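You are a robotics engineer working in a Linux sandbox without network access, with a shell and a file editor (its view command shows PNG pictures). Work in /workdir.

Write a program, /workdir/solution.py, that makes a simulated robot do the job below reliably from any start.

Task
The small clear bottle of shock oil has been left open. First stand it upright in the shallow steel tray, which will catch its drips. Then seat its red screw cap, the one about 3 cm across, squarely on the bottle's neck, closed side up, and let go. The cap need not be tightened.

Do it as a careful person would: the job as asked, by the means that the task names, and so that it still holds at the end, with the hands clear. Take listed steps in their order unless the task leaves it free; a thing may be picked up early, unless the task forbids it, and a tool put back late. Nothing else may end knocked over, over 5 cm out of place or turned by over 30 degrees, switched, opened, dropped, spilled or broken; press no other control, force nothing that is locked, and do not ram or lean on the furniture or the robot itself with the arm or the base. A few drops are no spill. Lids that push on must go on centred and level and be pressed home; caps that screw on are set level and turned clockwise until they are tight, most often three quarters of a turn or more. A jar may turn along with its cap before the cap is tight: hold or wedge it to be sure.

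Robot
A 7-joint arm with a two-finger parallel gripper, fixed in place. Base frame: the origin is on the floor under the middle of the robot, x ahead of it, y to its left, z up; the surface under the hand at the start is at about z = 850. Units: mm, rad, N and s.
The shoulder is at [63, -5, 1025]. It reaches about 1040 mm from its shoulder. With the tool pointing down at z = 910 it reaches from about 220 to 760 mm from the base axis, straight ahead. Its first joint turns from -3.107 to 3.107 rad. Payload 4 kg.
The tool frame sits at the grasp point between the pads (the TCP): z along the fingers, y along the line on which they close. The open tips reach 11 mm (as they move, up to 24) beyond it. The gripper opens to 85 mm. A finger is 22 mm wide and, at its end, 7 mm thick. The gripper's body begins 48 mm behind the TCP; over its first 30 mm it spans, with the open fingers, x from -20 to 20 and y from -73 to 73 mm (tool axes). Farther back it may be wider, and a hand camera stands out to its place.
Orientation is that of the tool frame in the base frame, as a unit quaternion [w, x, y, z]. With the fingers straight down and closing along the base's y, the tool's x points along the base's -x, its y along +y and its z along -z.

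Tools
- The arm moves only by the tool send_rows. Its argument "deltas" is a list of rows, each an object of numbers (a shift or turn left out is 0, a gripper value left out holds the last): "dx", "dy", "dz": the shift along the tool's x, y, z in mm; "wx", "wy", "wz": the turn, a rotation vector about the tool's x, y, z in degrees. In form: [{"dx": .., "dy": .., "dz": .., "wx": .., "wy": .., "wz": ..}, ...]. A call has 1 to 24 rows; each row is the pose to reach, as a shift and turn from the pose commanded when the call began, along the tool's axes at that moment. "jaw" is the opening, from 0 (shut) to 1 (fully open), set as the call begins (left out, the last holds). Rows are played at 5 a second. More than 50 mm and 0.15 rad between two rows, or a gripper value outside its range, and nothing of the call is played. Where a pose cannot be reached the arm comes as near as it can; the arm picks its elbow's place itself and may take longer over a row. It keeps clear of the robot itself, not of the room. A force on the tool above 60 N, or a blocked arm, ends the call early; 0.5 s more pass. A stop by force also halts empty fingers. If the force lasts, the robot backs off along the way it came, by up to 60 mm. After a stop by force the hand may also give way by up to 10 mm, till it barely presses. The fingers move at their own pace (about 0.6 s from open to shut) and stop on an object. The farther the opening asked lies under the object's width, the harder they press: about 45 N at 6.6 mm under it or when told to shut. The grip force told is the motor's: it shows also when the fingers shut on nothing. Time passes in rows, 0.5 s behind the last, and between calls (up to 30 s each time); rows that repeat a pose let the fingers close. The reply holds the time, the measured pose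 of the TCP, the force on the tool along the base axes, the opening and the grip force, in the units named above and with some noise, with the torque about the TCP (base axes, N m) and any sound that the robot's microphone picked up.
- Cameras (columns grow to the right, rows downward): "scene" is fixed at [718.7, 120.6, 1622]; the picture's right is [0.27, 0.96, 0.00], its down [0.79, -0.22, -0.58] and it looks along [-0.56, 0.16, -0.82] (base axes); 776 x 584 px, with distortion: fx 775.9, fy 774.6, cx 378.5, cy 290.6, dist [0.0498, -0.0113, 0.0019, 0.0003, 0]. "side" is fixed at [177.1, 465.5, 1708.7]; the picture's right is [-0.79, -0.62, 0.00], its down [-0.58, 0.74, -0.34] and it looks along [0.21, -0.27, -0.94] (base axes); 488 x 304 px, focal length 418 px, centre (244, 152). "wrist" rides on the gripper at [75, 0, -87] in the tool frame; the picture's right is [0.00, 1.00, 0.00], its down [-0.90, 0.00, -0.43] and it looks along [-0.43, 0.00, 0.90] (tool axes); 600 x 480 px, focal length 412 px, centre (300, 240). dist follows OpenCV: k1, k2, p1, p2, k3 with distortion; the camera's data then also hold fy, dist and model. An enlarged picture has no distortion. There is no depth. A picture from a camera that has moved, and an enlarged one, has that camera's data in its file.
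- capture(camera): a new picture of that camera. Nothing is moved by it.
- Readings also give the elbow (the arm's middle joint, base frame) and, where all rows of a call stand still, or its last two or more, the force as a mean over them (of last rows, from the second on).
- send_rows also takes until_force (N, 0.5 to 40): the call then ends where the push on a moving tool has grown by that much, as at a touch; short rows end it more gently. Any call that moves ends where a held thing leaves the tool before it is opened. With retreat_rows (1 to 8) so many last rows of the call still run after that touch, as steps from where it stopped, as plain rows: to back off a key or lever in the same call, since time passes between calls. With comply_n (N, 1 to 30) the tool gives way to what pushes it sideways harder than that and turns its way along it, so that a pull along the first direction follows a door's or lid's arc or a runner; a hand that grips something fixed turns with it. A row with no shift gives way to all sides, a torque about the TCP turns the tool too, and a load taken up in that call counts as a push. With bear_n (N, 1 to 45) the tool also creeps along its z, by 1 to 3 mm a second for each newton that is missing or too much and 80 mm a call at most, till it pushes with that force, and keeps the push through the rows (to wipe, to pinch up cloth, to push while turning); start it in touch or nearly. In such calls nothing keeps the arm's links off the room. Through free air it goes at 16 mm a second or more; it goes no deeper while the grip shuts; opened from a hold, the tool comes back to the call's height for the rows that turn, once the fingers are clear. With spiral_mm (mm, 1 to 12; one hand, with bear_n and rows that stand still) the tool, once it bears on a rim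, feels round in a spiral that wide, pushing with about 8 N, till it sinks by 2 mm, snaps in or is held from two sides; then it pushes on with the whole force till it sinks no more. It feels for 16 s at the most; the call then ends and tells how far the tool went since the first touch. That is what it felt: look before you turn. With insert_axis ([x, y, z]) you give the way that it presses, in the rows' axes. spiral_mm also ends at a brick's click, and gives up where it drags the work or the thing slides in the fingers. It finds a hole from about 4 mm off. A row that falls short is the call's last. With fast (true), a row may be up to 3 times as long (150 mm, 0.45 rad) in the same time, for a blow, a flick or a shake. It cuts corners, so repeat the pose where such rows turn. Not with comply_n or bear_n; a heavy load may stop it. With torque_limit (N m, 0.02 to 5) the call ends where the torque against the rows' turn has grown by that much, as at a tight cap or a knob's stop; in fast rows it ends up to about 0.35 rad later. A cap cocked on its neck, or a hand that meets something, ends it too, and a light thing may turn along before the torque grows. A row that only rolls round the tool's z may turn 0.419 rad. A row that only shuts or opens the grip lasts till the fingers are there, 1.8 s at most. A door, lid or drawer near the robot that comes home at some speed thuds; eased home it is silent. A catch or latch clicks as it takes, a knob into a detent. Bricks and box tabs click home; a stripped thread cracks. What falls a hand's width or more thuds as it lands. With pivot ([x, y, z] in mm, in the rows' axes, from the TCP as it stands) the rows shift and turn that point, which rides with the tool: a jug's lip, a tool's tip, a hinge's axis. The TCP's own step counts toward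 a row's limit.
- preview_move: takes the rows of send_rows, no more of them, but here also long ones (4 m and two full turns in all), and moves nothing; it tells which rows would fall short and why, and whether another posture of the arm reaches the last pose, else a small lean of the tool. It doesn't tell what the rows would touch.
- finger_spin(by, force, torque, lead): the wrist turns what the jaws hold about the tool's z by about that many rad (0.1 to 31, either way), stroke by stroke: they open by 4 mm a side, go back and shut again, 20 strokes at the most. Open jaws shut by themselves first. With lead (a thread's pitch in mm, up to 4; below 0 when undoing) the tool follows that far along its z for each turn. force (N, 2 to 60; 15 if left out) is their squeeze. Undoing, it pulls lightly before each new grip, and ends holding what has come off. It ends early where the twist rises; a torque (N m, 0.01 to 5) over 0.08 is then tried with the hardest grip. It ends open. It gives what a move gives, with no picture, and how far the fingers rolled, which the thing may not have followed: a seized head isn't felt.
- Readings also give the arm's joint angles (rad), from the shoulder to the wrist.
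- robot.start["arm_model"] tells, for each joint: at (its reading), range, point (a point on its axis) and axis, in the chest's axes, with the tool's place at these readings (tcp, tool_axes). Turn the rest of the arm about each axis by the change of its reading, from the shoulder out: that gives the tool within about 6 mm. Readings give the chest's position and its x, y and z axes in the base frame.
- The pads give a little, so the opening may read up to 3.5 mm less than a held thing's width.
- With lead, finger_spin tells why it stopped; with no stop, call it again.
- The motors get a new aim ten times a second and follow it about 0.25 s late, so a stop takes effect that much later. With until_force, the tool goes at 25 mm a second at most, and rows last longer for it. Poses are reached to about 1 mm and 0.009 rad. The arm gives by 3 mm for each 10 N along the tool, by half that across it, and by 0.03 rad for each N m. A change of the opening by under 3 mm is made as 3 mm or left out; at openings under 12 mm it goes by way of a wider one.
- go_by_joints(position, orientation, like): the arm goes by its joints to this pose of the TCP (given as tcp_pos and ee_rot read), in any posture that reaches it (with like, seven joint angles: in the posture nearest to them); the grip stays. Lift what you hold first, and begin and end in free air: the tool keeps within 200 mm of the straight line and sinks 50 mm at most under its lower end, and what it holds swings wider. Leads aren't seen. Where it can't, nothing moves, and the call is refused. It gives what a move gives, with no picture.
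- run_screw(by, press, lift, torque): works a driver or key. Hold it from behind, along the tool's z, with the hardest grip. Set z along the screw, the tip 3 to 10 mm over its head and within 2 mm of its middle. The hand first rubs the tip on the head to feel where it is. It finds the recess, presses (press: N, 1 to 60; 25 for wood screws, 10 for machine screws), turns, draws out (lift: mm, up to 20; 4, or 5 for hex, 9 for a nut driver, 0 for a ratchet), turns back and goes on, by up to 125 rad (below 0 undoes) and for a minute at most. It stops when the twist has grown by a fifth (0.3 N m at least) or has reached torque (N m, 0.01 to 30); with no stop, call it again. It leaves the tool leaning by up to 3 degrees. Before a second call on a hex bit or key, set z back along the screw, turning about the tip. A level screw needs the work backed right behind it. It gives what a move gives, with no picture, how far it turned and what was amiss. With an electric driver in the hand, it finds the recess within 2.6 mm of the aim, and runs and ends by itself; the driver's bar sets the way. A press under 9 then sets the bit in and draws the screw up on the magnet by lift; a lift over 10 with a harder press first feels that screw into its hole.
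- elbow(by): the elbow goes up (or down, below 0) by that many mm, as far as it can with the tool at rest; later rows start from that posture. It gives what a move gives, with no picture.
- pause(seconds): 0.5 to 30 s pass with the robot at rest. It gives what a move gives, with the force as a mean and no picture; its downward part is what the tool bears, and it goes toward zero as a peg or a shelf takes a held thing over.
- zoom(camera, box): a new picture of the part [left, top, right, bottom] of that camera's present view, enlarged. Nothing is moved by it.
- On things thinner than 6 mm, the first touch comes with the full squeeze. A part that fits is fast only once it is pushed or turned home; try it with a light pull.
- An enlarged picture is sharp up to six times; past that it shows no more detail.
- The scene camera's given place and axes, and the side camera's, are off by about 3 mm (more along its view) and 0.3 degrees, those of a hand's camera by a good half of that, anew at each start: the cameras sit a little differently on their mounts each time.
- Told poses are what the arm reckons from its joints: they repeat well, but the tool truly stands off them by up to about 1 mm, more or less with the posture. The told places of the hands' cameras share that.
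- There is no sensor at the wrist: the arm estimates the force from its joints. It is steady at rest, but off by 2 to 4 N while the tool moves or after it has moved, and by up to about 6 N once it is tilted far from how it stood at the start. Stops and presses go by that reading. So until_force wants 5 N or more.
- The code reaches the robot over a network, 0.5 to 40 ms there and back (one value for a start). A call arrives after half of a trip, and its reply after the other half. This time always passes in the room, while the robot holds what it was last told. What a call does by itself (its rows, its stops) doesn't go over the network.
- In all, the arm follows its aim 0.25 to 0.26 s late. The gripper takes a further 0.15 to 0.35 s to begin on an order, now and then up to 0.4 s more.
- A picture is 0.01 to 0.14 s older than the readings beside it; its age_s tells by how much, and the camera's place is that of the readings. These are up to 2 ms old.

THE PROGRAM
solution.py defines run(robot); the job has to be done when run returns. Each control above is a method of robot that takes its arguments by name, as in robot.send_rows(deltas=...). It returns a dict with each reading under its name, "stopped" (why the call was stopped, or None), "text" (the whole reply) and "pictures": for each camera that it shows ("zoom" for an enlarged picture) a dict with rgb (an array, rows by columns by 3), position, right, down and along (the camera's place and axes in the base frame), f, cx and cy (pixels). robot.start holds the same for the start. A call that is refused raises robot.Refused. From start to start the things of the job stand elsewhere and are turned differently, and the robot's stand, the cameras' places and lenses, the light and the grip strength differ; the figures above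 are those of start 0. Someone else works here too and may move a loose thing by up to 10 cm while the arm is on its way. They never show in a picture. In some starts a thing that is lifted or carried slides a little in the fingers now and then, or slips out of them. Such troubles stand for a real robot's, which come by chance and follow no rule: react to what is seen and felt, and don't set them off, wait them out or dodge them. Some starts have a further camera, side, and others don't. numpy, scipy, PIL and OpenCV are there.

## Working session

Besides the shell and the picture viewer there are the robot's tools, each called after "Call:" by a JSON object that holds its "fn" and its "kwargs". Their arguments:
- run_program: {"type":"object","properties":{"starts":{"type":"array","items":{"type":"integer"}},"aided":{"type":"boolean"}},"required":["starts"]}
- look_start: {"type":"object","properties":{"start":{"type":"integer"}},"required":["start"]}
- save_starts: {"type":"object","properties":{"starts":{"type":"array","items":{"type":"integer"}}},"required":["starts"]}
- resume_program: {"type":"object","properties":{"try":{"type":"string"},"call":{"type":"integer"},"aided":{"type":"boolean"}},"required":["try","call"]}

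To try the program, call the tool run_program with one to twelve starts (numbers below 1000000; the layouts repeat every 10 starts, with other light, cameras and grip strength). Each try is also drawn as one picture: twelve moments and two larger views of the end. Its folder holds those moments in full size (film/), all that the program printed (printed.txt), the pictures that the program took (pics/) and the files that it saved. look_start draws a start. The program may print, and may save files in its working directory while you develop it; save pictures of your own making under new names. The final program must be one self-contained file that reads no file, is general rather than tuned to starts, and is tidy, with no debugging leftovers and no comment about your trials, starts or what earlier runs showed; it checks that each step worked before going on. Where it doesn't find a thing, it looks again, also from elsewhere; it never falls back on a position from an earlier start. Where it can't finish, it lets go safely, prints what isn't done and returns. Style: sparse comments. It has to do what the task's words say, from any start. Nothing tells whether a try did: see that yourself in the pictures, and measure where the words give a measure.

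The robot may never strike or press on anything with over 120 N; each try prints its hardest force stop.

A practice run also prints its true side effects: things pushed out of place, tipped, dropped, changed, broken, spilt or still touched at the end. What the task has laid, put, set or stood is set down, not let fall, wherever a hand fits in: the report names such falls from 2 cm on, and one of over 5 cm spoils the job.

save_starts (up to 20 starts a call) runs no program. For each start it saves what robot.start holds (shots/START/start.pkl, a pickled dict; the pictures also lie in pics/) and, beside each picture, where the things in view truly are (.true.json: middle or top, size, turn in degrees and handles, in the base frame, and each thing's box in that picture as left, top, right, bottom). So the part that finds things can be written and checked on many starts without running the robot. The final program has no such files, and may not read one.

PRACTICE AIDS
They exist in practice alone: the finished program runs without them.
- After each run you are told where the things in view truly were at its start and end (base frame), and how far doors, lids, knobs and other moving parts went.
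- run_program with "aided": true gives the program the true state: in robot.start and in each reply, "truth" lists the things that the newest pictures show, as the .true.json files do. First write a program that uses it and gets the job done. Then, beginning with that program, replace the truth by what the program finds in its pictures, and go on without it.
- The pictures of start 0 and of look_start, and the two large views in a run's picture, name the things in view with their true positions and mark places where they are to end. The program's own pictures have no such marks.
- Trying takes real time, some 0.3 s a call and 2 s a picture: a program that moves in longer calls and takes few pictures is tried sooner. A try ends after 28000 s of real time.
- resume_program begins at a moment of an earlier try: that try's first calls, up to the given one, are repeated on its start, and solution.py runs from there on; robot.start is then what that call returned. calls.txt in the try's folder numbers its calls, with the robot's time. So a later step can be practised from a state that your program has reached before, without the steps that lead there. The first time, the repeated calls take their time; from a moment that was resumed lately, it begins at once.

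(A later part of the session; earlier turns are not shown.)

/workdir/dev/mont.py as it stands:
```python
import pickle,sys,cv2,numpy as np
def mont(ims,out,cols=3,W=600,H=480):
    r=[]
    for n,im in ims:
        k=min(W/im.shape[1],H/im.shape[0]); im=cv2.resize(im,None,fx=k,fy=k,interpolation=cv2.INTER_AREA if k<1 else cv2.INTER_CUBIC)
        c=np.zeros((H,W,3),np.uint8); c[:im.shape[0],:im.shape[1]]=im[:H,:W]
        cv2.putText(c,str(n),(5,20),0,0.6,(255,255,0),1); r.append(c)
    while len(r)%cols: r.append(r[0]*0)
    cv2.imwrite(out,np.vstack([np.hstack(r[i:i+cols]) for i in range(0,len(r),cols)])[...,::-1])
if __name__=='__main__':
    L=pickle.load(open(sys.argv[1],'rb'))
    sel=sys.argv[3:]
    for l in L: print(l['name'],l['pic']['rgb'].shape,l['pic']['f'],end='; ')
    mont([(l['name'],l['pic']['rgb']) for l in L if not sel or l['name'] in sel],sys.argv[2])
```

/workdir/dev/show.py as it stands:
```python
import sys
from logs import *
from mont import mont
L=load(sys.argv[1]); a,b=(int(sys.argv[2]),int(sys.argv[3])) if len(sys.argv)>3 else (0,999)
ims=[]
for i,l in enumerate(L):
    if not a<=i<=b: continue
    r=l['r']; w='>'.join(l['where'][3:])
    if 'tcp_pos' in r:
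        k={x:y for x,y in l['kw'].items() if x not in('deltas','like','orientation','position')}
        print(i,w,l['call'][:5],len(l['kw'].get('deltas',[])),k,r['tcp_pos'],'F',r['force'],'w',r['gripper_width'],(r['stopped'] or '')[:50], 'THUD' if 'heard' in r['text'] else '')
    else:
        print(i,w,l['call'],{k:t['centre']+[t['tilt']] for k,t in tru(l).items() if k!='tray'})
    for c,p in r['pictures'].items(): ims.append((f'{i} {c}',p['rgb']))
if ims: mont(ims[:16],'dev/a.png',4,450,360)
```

Call:
{"fn": "run_program", "kwargs": {"starts": [40,41,42,43,44,45,46,47,48,49]}}

```text
start 40: the program ran to its end; ended at 87 s after 73 calls; force stops 0; side effects: none; picture: runs/021_start40/film.png
truly, at the start (base frame, mm): shock oil bottle middle [455.0, 391.0, 906.0], turned -8.0 degrees; steel parts tray top [314.0, 399.0, 852.0], turned -45.0 degrees; lid middle [441.0, 158.0, 858.0], turned -45.0 degrees
truly, at the end (base frame, mm): shock oil bottle middle [315.0, 398.0, 908.0], turned 5.0 degrees; steel parts tray top [314.0, 399.0, 852.0], turned -45.0 degrees; lid middle [315.0, 398.0, 963.0], turned -10.0 degrees; steel parts tray middle [314.0, 399.0, 860.0], turned -45.0 degrees; front right wheel middle [644.0, 390.0, 966.0], turned to -0.0 degrees (shut 0.0, open 360.0); steering tie rod middle [670.0, 342.0, 957.0], turned to -0.0 degrees (shut 0.0, open 30.0); steering servo arm middle [677.0, 346.0, 962.0], turned to 0.0 degrees (shut 0.0, open 30.0)
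truly, parts that move: front right wheel turns from 0 (shut) to 360 (open) degrees: -0 at the start, -0 to -0 on the way, -0 at the end; steering tie rod turns from 0 (shut) to 30 (open) degrees: -0 at the start, -0 to -0 on the way, -0 at the end; steering servo arm turns from 0 (shut) to 30 (open) degrees: 0 at the start, 0 to 0 on the way, 0 at the end; battery strap turns from 0 (shut) to 180 (open) degrees: 180 at the start, 180 to 180 on the way, 180 at the end; front left wheel turns from 0 (shut) to 360 (open) degrees: -0 at the start, -0 to -0 on the way, -0 at the end; rear right wheel turns from 0 (shut) to 360 (open) degrees: -0 at the start, -0 to -0 on the way, -0 at the end; charger mode key slides from 0 (shut) to 1 (open) mm: -0 at the start, -0 to -0 on the way, -0 at the end; charger minus key slides from 0 (shut) to 1 (open) mm: -0 at the start, -0 to -0 on the way, -0 at the end
sank 10.5 [-0.09 -0.08 15.59] [-0.003 -0.005  1.   ] 0.89 1.0
final [-0.21 -0.11 15.89] [-0.007 -0.007  1.   ] 0.88 1.0
Done: the bottle stands in the tray and its cap sits on the neck.

start 41: the program ran to its end; ended at 75 s after 68 calls; force stops 0; side effects: none; picture: runs/021_start41/film.png
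truly, at the start (base frame, mm): shock oil bottle middle [501.0, 364.0, 906.0], turned -175.0 degrees; steel parts tray top [475.0, 490.0, 852.0], turned -45.0 degrees; lid middle [602.0, 249.0, 858.0], turned -45.0 degrees; steel parts tray middle [475.0, 490.0, 860.0], turned -45.0 degrees
truly, at the end (base frame, mm): shock oil bottle middle [477.0, 488.0, 908.0], turned -165.0 degrees; steel parts tray top [475.0, 490.0, 852.0], turned -45.0 degrees; lid middle [477.0, 488.0, 963.0], turned -20.0 degrees; steel parts tray middle [475.0, 490.0, 860.0], turned -45.0 degrees; front right wheel middle [714.0, 390.0, 966.0], turned to -0.0 degrees (shut 0.0, open 360.0); right steering knuckle middle [722.0, 382.0, 963.0], turned to 0.0 degrees (shut 0.0, open 28.0); cream pack balance plug middle [765.0, 446.0, 988.0], turned 10.0 degrees; steering tie rod middle [741.0, 342.0, 957.0], turned to -0.0 degrees (shut 0.0, open 30.0); steering servo arm middle [747.0, 346.0, 962.0], turned to 0.0 degrees (shut 0.0, open 30.0); radio power switch middle [513.0, 768.0, 892.0], slid to 0.0 (shut 0.0, open 10.0); steering stick middle [572.0, 762.0, 913.0], turned to -0.0 degrees (shut 0.0, open 25.0); light kit lead middle [727.0, 395.0, 859.0], turned -45.0 degrees; radio transmitter middle [540.0, 795.0, 869.0], turned -45.0 degrees; throttle stick middle [507.0, 828.0, 913.0], turned to 0.0 degrees (shut 0.0, open 25.0); crawler chassis middle [809.0, 412.0, 967.0], turned -45.0 degrees; cleaning brush middle [304.0, 799.0, 867.0], turned 35.0 degrees
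truly, parts that move: front right wheel turns from 0 (shut) to 360 (open) degrees: -0 at the start, -0 to -0 on the way, -0 at the end; right steering knuckle turns from 0 (shut) to 28 (open) degrees: 0 at the start, 0 to 0 on the way, 0 at the end; radio power switch slides from 0 (shut) to 10 (open) mm: 0 at the start, 0 to 0 on the way, 0 at the end; steering stick turns from 0 (shut) to 25 (open) degrees: -0 at the start, -0 to -0 on the way, -0 at the end; steering tie rod turns from 0 (shut) to 30 (open) degrees: -0 at the start, -0 to -0 on the way, -0 at the end; steering servo arm turns from 0 (shut) to 30 (open) degrees: 0 at the start, 0 to 0 on the way, 0 at the end; throttle stick turns from 0 (shut) to 25 (open) degrees: 0 at the start, 0 to 0 on the way, 0 at the end; front left wheel turns from 0 (shut) to 360 (open) degrees: -0 at the start, -0 to -0 on the way, -0 at the end
sank 11.3 [-0.29  0.07 15.68] [-0.016 -0.002  1.   ] 0.93 1.0
final [-0.22 -0.06 15.54] [0.001 0.004 1.   ] 0.93 1.0
Done: the bottle stands in the tray and its cap sits on the neck.

start 42: the program ran to its end; ended at 80 s after 74 calls; force stops 0; side effects: none; picture: runs/021_start42/film.png
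truly, at the start (base frame, mm): shock oil bottle middle [571.0, 392.0, 906.0], turned 38.0 degrees; steel parts tray top [363.0, 448.0, 852.0], turned -45.0 degrees; lid middle [490.0, 207.0, 858.0], turned -45.0 degrees
truly, at the end (base frame, mm): shock oil bottle middle [362.0, 448.0, 908.0], turned 60.0 degrees; steel parts tray top [363.0, 448.0, 852.0], turned -45.0 degrees; lid middle [362.0, 448.0, 963.0], turned -21.0 degrees; steel parts tray middle [363.0, 448.0, 860.0], turned -45.0 degrees; front right wheel middle [679.0, 425.0, 966.0], turned to -0.0 degrees (shut 0.0, open 360.0); battery strap middle [738.0, 500.0, 1003.0], turned to 180.0 degrees (shut 0.0, open 180.0); cream pack plug middle [740.0, 518.0, 1009.0], turned 142.0 degrees
truly, parts that move: front right wheel turns from 0 (shut) to 360 (open) degrees: -0 at the start, -0 to -0 on the way, -0 at the end; battery strap turns from 0 (shut) to 180 (open) degrees: 180 at the start, 180 to 180 on the way, 180 at the end; front left wheel turns from 0 (shut) to 360 (open) degrees: -0 at the start, -0 to -0 on the way, -0 at the end; rear right wheel turns from 0 (shut) to 360 (open) degrees: -0 at the start, -0 to -0 on the way, -0 at the end; steering tie rod turns from 0 (shut) to 30 (open) degrees: -0 at the start, -0 to -0 on the way, -0 at the end; steering servo arm turns from 0 (shut) to 30 (open) degrees: 0 at the start, 0 to 0 on the way, 0 at the end
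sank 11.5 [-0.33 -0.15 15.9 ] [ 0.001 -0.002  1.   ] 0.91 1.0
final [-0.28 -0.17 16.01] [-0.003 -0.004  1.   ] 0.85 1.0
Done: the bottle stands in the tray and its cap sits on the neck.

start 43: the program ran to its end; ended at 96 s after 80 calls; force stops 0; side effects: none; picture: runs/021_start43/film.png
truly, at the start (base frame, mm): shock oil bottle middle [633.0, 120.0, 906.0], turned -132.0 degrees; steel parts tray top [527.0, 470.0, 852.0], turned -45.0 degrees; lid middle [654.0, 230.0, 858.0], turned -45.0 degrees
truly, at the end (base frame, mm): shock oil bottle middle [527.0, 470.0, 908.0], turned -99.0 degrees; steel parts tray top [527.0, 470.0, 852.0], turned -45.0 degrees; lid middle [527.0, 470.0, 963.0], turned -21.0 degrees; steel parts tray middle [527.0, 470.0, 860.0], turned -45.0 degrees; front right wheel middle [750.0, 354.0, 966.0], turned to -0.0 degrees (shut 0.0, open 360.0); battery strap middle [809.0, 430.0, 1003.0], turned to 180.0 degrees (shut 0.0, open 180.0); radio power switch middle [548.0, 733.0, 892.0], slid to 0.0 (shut 0.0, open 10.0); steering stick middle [608.0, 727.0, 913.0], turned to -0.0 degrees (shut 0.0, open 25.0); steering tie rod middle [776.0, 307.0, 957.0], turned to -0.0 degrees (shut 0.0, open 30.0); radio transmitter middle [575.0, 759.0, 869.0], turned -45.0 degrees; light kit lead middle [763.0, 360.0, 859.0], turned -45.0 degrees; throttle stick middle [543.0, 792.0, 913.0], turned to 0.0 degrees (shut 0.0, open 25.0); crawler chassis middle [844.0, 377.0, 967.0], turned -45.0 degrees; rear right wheel middle [859.0, 464.0, 966.0], turned to -0.0 degrees (shut 0.0, open 360.0); cleaning brush middle [339.0, 764.0, 867.0], turned 35.0 degrees; large battery pack middle [763.0, 638.0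, 863.0], turned 163.0 degrees
truly, parts that move: steering tie rod turns from 0 (shut) to 30 (open) degrees: -0 at the start, -0 to -0 on the way, -0 at the end; front right wheel turns from 0 (shut) to 360 (open) degrees: -0 at the start, -0 to -0 on the way, -0 at the end; battery strap turns from 0 (shut) to 180 (open) degrees: 180 at the start, 180 to 180 on the way, 180 at the end; radio power switch slides from 0 (shut) to 10 (open) mm: 0 at the start, 0 to 0 on the way, 0 at the end; steering stick turns from 0 (shut) to 25 (open) degrees: -0 at the start, -0 to -0 on the way, -0 at the end; front left wheel turns from 0 (shut) to 360 (open) degrees: -0 at the start, -0 to -0 on the way, -0 at the end; steering servo arm turns from 0 (shut) to 30 (open) degrees: 0 at the start, 0 to 0 on the way, 0 at the end; left steering knuckle turns from 0 (shut) to 28 (open) degrees: 0 at the start, 0 to 0 on the way, 0 at the end
see cap [889.3 225.3 865.9] [0.81 0.58 0.  ] 0.4
sank 11.0 [-0.05  0.11 15.48] [-0.014 -0.007  1.   ] 0.91 1.0
final [1.5e-01 1.0e-02 1.5e+01] [ 0.007 -0.002  1.   ] 0.92 1.0
Done: the bottle stands in the tray and its cap sits on the neck.

start 44: the program ran to its end; ended at 83 s after 76 calls; force stops 0; side effects: none; picture: runs/021_start44/film.png
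truly, at the start (base frame, mm): shock oil bottle middle [452.0, 246.0, 906.0], turned -107.0 degrees; steel parts tray top [343.0, 357.0, 852.0], turned -45.0 degrees; lid middle [470.0, 117.0, 858.0], turned -45.0 degrees; steel parts tray middle [343.0, 357.0, 860.0], turned -45.0 degrees; front right wheel middle [679.0, 354.0, 966.0], turned to -0.0 degrees (shut 0.0, open 360.0); steering tie rod middle [706.0, 307.0, 957.0], turned to -0.0 degrees (shut 0.0, open 30.0); steering servo arm middle [712.0, 311.0, 962.0], turned to 0.0 degrees (shut 0.0, open 30.0); front left wheel middle [751.0, 282.0, 938.0], turned to -0.0 degrees (shut 0.0, open 360.0); cream pack balance plug middle [729.0, 411.0, 988.0], turned 10.0 degrees; balance wire middle [745.0, 402.0, 996.0]
truly, at the end (base frame, mm): shock oil bottle middle [343.0, 357.0, 908.0], turned -88.0 degrees; steel parts tray top [343.0, 357.0, 852.0], turned -45.0 degrees; lid middle [343.0, 357.0, 963.0], turned -10.0 degrees; steel parts tray middle [343.0, 357.0, 860.0], turned -45.0 degrees; front right wheel middle [679.0, 354.0, 966.0], turned to -0.0 degrees (shut 0.0, open 360.0); steering tie rod middle [706.0, 307.0, 957.0], turned to -0.0 degrees (shut 0.0, open 30.0)
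truly, parts that move: front right wheel turns from 0 (shut) to 360 (open) degrees: -0 at the start, -0 to -0 on the way, -0 at the end; steering tie rod turns from 0 (shut) to 30 (open) degrees: -0 at the start, -0 to -0 on the way, -0 at the end; steering servo arm turns from 0 (shut) to 30 (open) degrees: 0 at the start, 0 to 0 on the way, 0 at the end; front left wheel turns from 0 (shut) to 360 (open) degrees: -0 at the start, -0 to -0 on the way, -0 at the end; battery strap turns from 0 (shut) to 180 (open) degrees: 180 at the start, 180 to 180 on the way, 180 at the end
sank 11.7 [ 0.32  0.14 15.01] [-0.019  0.002  1.   ] 0.96 1.0
final [ 0.06  0.03 15.32] [-0.008  0.003  1.   ] 0.87 1.0
Done: the bottle stands in the tray and its cap sits on the neck.

start 45: the program ran to its end; ended at 126 s after 113 calls; force stops 0; side effects: none; picture: runs/021_start45/film.png
truly, at the start (base frame, mm): shock oil bottle middle [544.0, 460.0, 906.0], turned 108.0 degrees; steel parts tray top [379.0, 393.0, 852.0], turned -45.0 degrees; lid middle [506.0, 153.0, 858.0], turned -45.0 degrees
truly, at the end (base frame, mm): shock oil bottle middle [380.0, 391.0, 908.0], turned 116.0 degrees; steel parts tray top [379.0, 393.0, 852.0], turned -45.0 degrees; lid middle [380.0, 391.0, 963.0], turned 1.0 degrees; steel parts tray middle [379.0, 393.0, 860.0], turned -45.0 degrees; front right wheel middle [714.0, 390.0, 966.0], turned to -0.0 degrees (shut 0.0, open 360.0); steering tie rod middle [741.0, 342.0, 957.0], turned to -0.0 degrees (shut 0.0, open 30.0)
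truly, parts that move: front right wheel turns from 0 (shut) to 360 (open) degrees: -0 at the start, -0 to -0 on the way, -0 at the end; steering tie rod turns from 0 (shut) to 30 (open) degrees: -0 at the start, -0 to -0 on the way, -0 at the end; battery strap turns from 0 (shut) to 180 (open) degrees: 180 at the start, 180 to 180 on the way, 180 at the end; front left wheel turns from 0 (shut) to 360 (open) degrees: -0 at the start, -0 to -0 on the way, -0 at the end
Looking again: stopped in row 9: the held thing left the tool; the commanded pose is now the measured one
sank 11.1 [-1.900e-01  1.000e-02  1.566e+01] [-0.016 -0.002  1.   ] 0.9 1.0
final [-0.26 -0.03 15.84] [-0.02  -0.003  1.   ] 0.9 1.0
Done: the bottle stands in the tray and its cap sits on the neck.

start 46: the program ran to its end; ended at 79 s after 74 calls; force stops 0; side effects: none; picture: runs/021_start46/film.png
truly, at the start (base frame, mm): shock oil bottle middle [503.0, 305.0, 906.0], turned -76.0 degrees; steel parts tray top [494.0, 508.0, 852.0], turned -45.0 degrees; lid middle [621.0, 267.0, 858.0], turned -45.0 degrees
truly, at the end (base frame, mm): shock oil bottle middle [493.0, 506.0, 908.0], turned -61.0 degrees; steel parts tray top [494.0, 508.0, 852.0], turned -45.0 degrees; lid middle [493.0, 506.0, 963.0], turned -21.0 degrees; steel parts tray middle [494.0, 508.0, 860.0], turned -45.0 degrees; front right wheel middle [715.0, 390.0, 966.0], turned to -0.0 degrees (shut 0.0, open 360.0); cream pack balance plug middle [765.0, 446.0, 988.0], turned 10.0 degrees; cream pack plug middle [776.0, 482.0, 1009.0], turned 141.0 degrees; battery strap middle [773.0, 465.0, 1003.0], turned to 180.0 degrees (shut 0.0, open 180.0); balance wire middle [778.0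, 440.0, 995.0]; radio power switch middle [513.0, 768.0, 892.0], slid to 0.0 (shut 0.0, open 10.0); balance wire middle [780.0, 437.0, 996.0]; steering stick middle [573.0, 762.0, 913.0], turned to -0.0 degrees (shut 0.0, open 25.0); balance wire middle [782.0, 440.0, 996.0]; pack wire middle [792.0, 460.0, 1002.0]; steering tie rod middle [741.0, 342.0, 957.0], turned to -0.0 degrees (shut 0.0, open 30.0); pack wire middle [795.0, 462.0, 1003.0]
truly, parts that move: front right wheel turns from 0 (shut) to 360 (open) degrees: -0 at the start, -0 to -0 on the way, -0 at the end; battery strap turns from 0 (shut) to 180 (open) degrees: 180 at the start, 180 to 180 on the way, 180 at the end; steering stick turns from 0 (shut) to 25 (open) degrees: -0 at the start, -0 to -0 on the way, -0 at the end; steering tie rod turns from 0 (shut) to 30 (open) degrees: -0 at the start, -0 to -0 on the way, -0 at the end; radio power switch slides from 0 (shut) to 10 (open) mm: 0 at the start, 0 to 0 on the way, 0 at the end; left steering knuckle turns from 0 (shut) to 28 (open) degrees: 0 at the start, 0 to 0 on the way, 0 at the end; front left wheel turns from 0 (shut) to 360 (open) degrees: -0 at the start, -0 to -0 on the way, -0 at the end
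sank 10.7 [ 0.13  0.19 15.25] [-0.008  0.005  1.   ] 0.93 1.0
final [-0.2  -0.04 15.58] [0.008 0.011 1.   ] 0.92 1.0
Done: the bottle stands in the tray and its cap sits on the neck.

start 47: the program ran to its end; ended at 77 s after 72 calls; force stops 0; side effects: none; picture: runs/021_start47/film.png
truly, at the start (base frame, mm): shock oil bottle middle [489.0, 438.0, 906.0], turned 14.0 degrees; steel parts tray top [367.0, 381.0, 852.0], turned -45.0 degrees; lid middle [494.0, 141.0, 858.0], turned -45.0 degrees; steel parts tray middle [367.0, 381.0, 860.0], turned -45.0 degrees
truly, at the end (base frame, mm): shock oil bottle middle [369.0, 384.0, 908.0], turned 19.0 degrees; steel parts tray top [367.0, 381.0, 852.0], turned -45.0 degrees; lid middle [369.0, 384.0, 963.0], turned -7.0 degrees; steel parts tray middle [367.0, 381.0, 860.0], turned -45.0 degrees; front right wheel middle [715.0, 390.0, 966.0], turned to -0.0 degrees (shut 0.0, open 360.0)
truly, parts that move: front right wheel turns from 0 (shut) to 360 (open) degrees: -0 at the start, -0 to -0 on the way, -0 at the end; steering tie rod turns from 0 (shut) to 30 (open) degrees: -0 at the start, -0 to -0 on the way, -0 at the end; steering servo arm turns from 0 (shut) to 30 (open) degrees: 0 at the start, 0 to 0 on the way, 0 at the end; front left wheel turns from 0 (shut) to 360 (open) degrees: -0 at the start, -0 to -0 on the way, -0 at the end; steering stick turns from 0 (shut) to 25 (open) degrees: -0 at the start, -0 to -0 on the way, -0 at the end; charger mode key slides from 0 (shut) to 1 (open) mm: -0 at the start, -0 to -0 on the way, -0 at the end; rear right wheel turns from 0 (shut) to 360 (open) degrees: -0 at the start, -0 to -0 on the way, -0 at the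 end; charger minus key slides from 0 (shut) to 1 (open) mm: -0 at the start, -0 to -0 on the way, -0 at the end
sank 11.4 [-0.05  0.02 15.5 ] [-0.018 -0.007  1.   ] 0.9 1.0
final [-0.22 -0.11 15.82] [-0.013 -0.005  1.   ] 0.91 1.0
Done: the bottle stands in the tray and its cap sits on the neck.

start 48: the program ran to its end; ended at 93 s after 75 calls; force stops 0; side effects: none; picture: runs/021_start48/film.png
truly, at the start (base frame, mm): shock oil bottle middle [443.0, 236.0, 906.0], turned 140.0 degrees; steel parts tray top [336.0, 421.0, 852.0], turned -45.0 degrees; lid middle [463.0, 180.0, 858.0], turned -45.0 degrees
truly, at the end (base frame, mm): shock oil bottle middle [336.0, 421.0, 908.0], turned 162.0 degrees; steel parts tray top [336.0, 421.0, 852.0], turned -45.0 degrees; lid middle [336.0, 421.0, 963.0], turned -17.0 degrees; steel parts tray middle [336.0, 421.0, 860.0], turned -45.0 degrees; front right wheel middle [644.0, 390.0, 966.0], turned to -0.0 degrees (shut 0.0, open 360.0); steering tie rod middle [670.0, 342.0, 957.0], turned to -0.0 degrees (shut 0.0, open 30.0)
truly, parts that move: steering tie rod turns from 0 (shut) to 30 (open) degrees: -0 at the start, -0 to -0 on the way, -0 at the end; front right wheel turns from 0 (shut) to 360 (open) degrees: -0 at the start, -0 to -0 on the way, -0 at the end; front left wheel turns from 0 (shut) to 360 (open) degrees: -0 at the start, -0 to -0 on the way, -0 at the end; rear axle turns from 0 (shut) to 11 (open) degrees: 9 at the start, 9 to 9 on the way, 9 at the end; radio power switch slides from 0 (shut) to 10 (open) mm: 0 at the start, 0 to 0 on the way, 0 at the end
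sank 11.0 [ 1.00e-02 -1.00e-02  1.55e+01] [-0.01  -0.004  1.   ] 0.94 1.0
final [-0.1  -0.08 15.76] [-0.003 -0.001  1.   ] 0.85 1.0
Done: the bottle stands in the tray and its cap sits on the neck.

start 49: the program ran to its end; ended at 116 s after 98 calls; force stops 0; side effects: none; picture: runs/021_start49/film.png
truly, at the start (base frame, mm): shock oil bottle middle [457.0, 328.0, 906.0], turned 62.0 degrees; steel parts tray top [435.0, 521.0, 852.0], turned -45.0 degrees; lid middle [563.0, 280.0, 858.0], turned -45.0 degrees
truly, at the end (base frame, mm): shock oil bottle middle [436.0, 522.0, 908.0], turned 68.0 degrees; steel parts tray top [435.0, 521.0, 852.0], turned -45.0 degrees; lid middle [436.0, 522.0, 963.0], turned -20.0 degrees; steel parts tray middle [435.0, 521.0, 860.0], turned -45.0 degrees; front right wheel middle [644.0, 390.0, 966.0], turned to -0.0 degrees (shut 0.0, open 360.0); right steering knuckle middle [651.0, 382.0, 963.0], turned to 0.0 degrees (shut 0.0, open 28.0); cream pack plug middle [705.0, 483.0, 1009.0], turned 142.0 degrees; cream pack balance plug middle [694.0, 446.0, 988.0], turned 10.0 degrees; battery strap middle [703.0, 465.0, 1003.0], turned to 180.0 degrees (shut 0.0, open 180.0); balance wire middle [707.0, 440.0, 995.0]; balance wire middle [709.0, 437.0, 996.0]; balance wire middle [711.0, 441.0, 996.0]; steering stick middle [502.0, 762.0, 913.0], turned to -0.0 degrees (shut 0.0, open 25.0); radio power switch middle [442.0, 768.0, 892.0], slid to 0.0 (shut 0.0, open 10.0); pack wire middle [721.0, 460.0, 1002.0]; pack wire middle [724.0, 463.0, 1003.0]
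truly, parts that move: steering tie rod turns from 0 (shut) to 30 (open) degrees: -0 at the start, -0 to -0 on the way, -0 at the end; steering servo arm turns from 0 (shut) to 30 (open) degrees: 0 at the start, 0 to 0 on the way, 0 at the end; right steering knuckle turns from 0 (shut) to 28 (open) degrees: 0 at the start, 0 to 0 on the way, 0 at the end; front left wheel turns from 0 (shut) to 360 (open) degrees: -0 at the start, -0 to -0 on the way, -0 at the end; front right wheel turns from 0 (shut) to 360 (open) degrees: -0 at the start, -0 to -0 on the way, -0 at the end; battery strap turns from 0 (shut) to 180 (open) degrees: 180 at the start, 180 to 180 on the way, 180 at the end; steering stick turns from 0 (shut) to 25 (open) degrees: -0 at the start, -0 to -0 on the way, -0 at the end; radio power switch slides from 0 (shut) to 10 (open) mm: 0 at the start, 0 to 0 on the way, 0 at the end
Looking again: stopped in row 4: the held thing left the tool; the commanded pose is now the measured one
see cap [954.  510.1 850.1] [0.53 0.03 0.85] 0.35
see cap [938.9 474.3 882.8] [0.87 0.49 0.  ] 0.32
see cap [867.5 455.4 881.6] [0.25 0.97 0.  ] 0.46
see cap [887.3 448.  901.9] [ 0.46 -0.48  0.75] 0.43
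see cap [874.1 434.8 883.6] [ 0.87 -0.5   0.  ] 0.45
sank 11.1 [ 0.00e+00 -1.00e-02  1.55e+01] [-0.016 -0.002  1.   ] 0.96 1.0
final [-0.22 -0.09 15.62] [0.003 0.007 1.   ] 0.93 1.0
Done: the bottle stands in the tray and its cap sits on the neck.
```

```bash
cd /workdir; for s in 40 41 42 43 44 45 46 47 48 49; do echo "$s $(grep -E '^pose' runs/021_start$s/notes.txt | cut -c6-30 | tr '\n' ' ') misses $(grep -c ^miss runs/021_start$s/notes.txt) false $(grep ^see runs/021_start$s/notes.txt | awk '$NF<0.7' | wc -l) min $(grep ^see runs/021_start$s/notes.txt | awk '$NF>=0.7{print $2,$NF}' | sort -k2 | head -2 | tr '\n' ' ')"; done; grep -B3 -A6 again runs/021_start45/notes.txt;  python dev/show.py runs/021_start45 0 200 | grep -B4 -A8 "left the" | cut -c1-190
```

```text
40 [457. 390. 953.  14.  10. [317. 400. 953.  27.  10. [443. 157. 859.  -8.  10. [317. 397. 987.  27.  10.  misses 2 false 0 min bottle 0.83 cap 0.87 
41 [503. 365. 953.  10.  20. [479. 491. 955.  19.  20. [604. 250. 860.  -5.  20. [478. 491. 987.  20.  20.  misses 2 false 0 min tray 0.87 cap 0.88 
42 [572. 391. 953.   7.  10. [364. 449. 953.  26.  10. [490. 207. 859.  -4.  10. [363. 448. 987.  26.  10.  misses 4 false 0 min bottle 0.84 cap 0.87 
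43 [635. 120. 953. -18.  20. [528. 471. 955.  15.  20. [656. 230. 859.  -9.  20. [528. 471. 987.  15.  20.  misses 3 false 1 min tray 0.89 tray 0.9 
44 [451. 246. 953.   2.  10. [343. 358. 953.  22.  10. [468. 118. 860. -29.  10. [343. 358. 987.   7.  10.  misses 3 false 0 min bottle 0.82 cap 0.9 
45 [544. 458. 953.  13.  20. [380. 391. 954.  21.  20. [505. 151. 859. -11.  10. [379. 389. 987.  21.  10. [462. 243. 859.   1.  10. [380. 389. 988.  21.  10.  misses 7 false 1 min bottle 0.81 cap 0.88 
46 [505. 306. 953.   5.  20. [495. 509. 955.  19.  20. [622. 268. 860.  -5.  20. [494. 509. 988.  20.  20.  misses 3 false 0 min tray 0.89 tray 0.9 
47 [489. 438. 953.  16.  10. [367. 383. 953.  21.  10. [493. 140. 859. -12.  10. [368. 383. 988.  21.  10.  misses 3 false 0 min bottle 0.85 cap 0.93 
48 [444. 236. 953.   1.  10. [338. 421. 953.  27.  10. [464. 180. 860.  -6.  10. [338. 420. 988.  26.  10.  misses 3 false 0 min bottle 0.82 cap 0.9 
49 [458. 327. 953.   9.  20. [435. 522. 955.  24.  20. [458. 329. 953.  10.  20. [438. 522. 955.  24.  20. [563. 280. 859.  -1.  20. [437. 522. 987.  24.  20.  misses 2 false 5 min tray 0.87 cap 0.88 
see cap [504.7 151.6 858.7] [0. 0. 1.] 0.88
pose [379. 389. 987.  21.  10.] -30 0 0
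carry 0 0 0 0
Looking again: stopped in row 9: the held thing left the tool; the commanded pose is now the measured one
see tray [379.8 393.3 870. ] [-0.71  0.71  0.  ] 0.95
see bottle [462.6 243.4 859.9] [0. 0. 1.] 0.98
see bottle [382.5 389.8 950.1] [ 0.04 -0.16  0.99] 0.52
see bottle [379.7 389.1 948.6] [0. 0. 1.] 1.0
see cap [461.9 243.1 859. ] [0. 0. 1.] 0.96
pose [462. 243. 859.   1.  10.] -30 0 0
48 cap_bottle>fetch_cap>grasp_cap>grasp>move>play send_ 2 {} [501.7, 151.8, 918.2] F [-2.1, 0.5, 0.9] w 50.4  
49 cap_bottle>fetch_cap>grasp_cap>grasp>move>play send_ 10 {'until_force': 8.0} [501.5, 152.4, 876.7] F [-1.4, 0.8, 1.4] w 50.4  
50 cap_bottle>fetch_cap>grasp_cap>grasp>jaw send_ 2 {'jaw': 0.2832941176470588} [501.6, 152.4, 876.8] F [-1.4, 0.8, 1.3] w 27.6  
51 cap_bottle>bring_over_bottle>carry>rise_to>move>play send_ 3 {} [501.5, 152.9, 894.1] F [-1.1, -0.7, -0.4] w 27.6  
52 cap_bottle>bring_over_bottle>carry>move>play send_ 9 {} [429.9, 286.2, 894.0] F [-0.6, -0.4, 1.0] w 24.1 stopped in row 9: the held thing left the tool; th 
53 cap_bottle>bring_over_bottle>carry>move>play>settle pause 0 {'seconds': 0.5} [429.9, 286.1, 894.0] F [-0.5, -0.3, 0.9] w 24.1  
54 let_go>release>jaw send_ 2 {'jaw': 0.5882352941176471} [429.9, 286.2, 894.0] F [-0.6, -0.3, 1.0] w 50.0  
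55 let_go>release>rise_to>move>play send_ 6 {} [429.5, 286.1, 936.1] F [-0.5, -0.1, -1.4] w 50.0  
56 let_go>rise_to>move>play send_ 6 {} [429.1, 286.9, 1109.0] F [-0.5, -0.5, 0.2] w 50.0  
57 let_go>rise_to>move>play>settle pause 0 {'seconds': 0.5} [429.3, 286.8, 1108.5] F [-0.5, -0.6, 0.2] w 50.0  
58 rise_to>move>play send_ 3 {} [429.5, 286.3, 1158.7] F [-2.2, 0.0, -0.1] w 50.0  
59 stand_bottle>find>go_over>move>play send_ 6 {} [329.5, 373.6, 1108.2] F [-0.9, 0.8, -0.1] w 50.0  
60 stand_bottle>find>see>look capture {}
```

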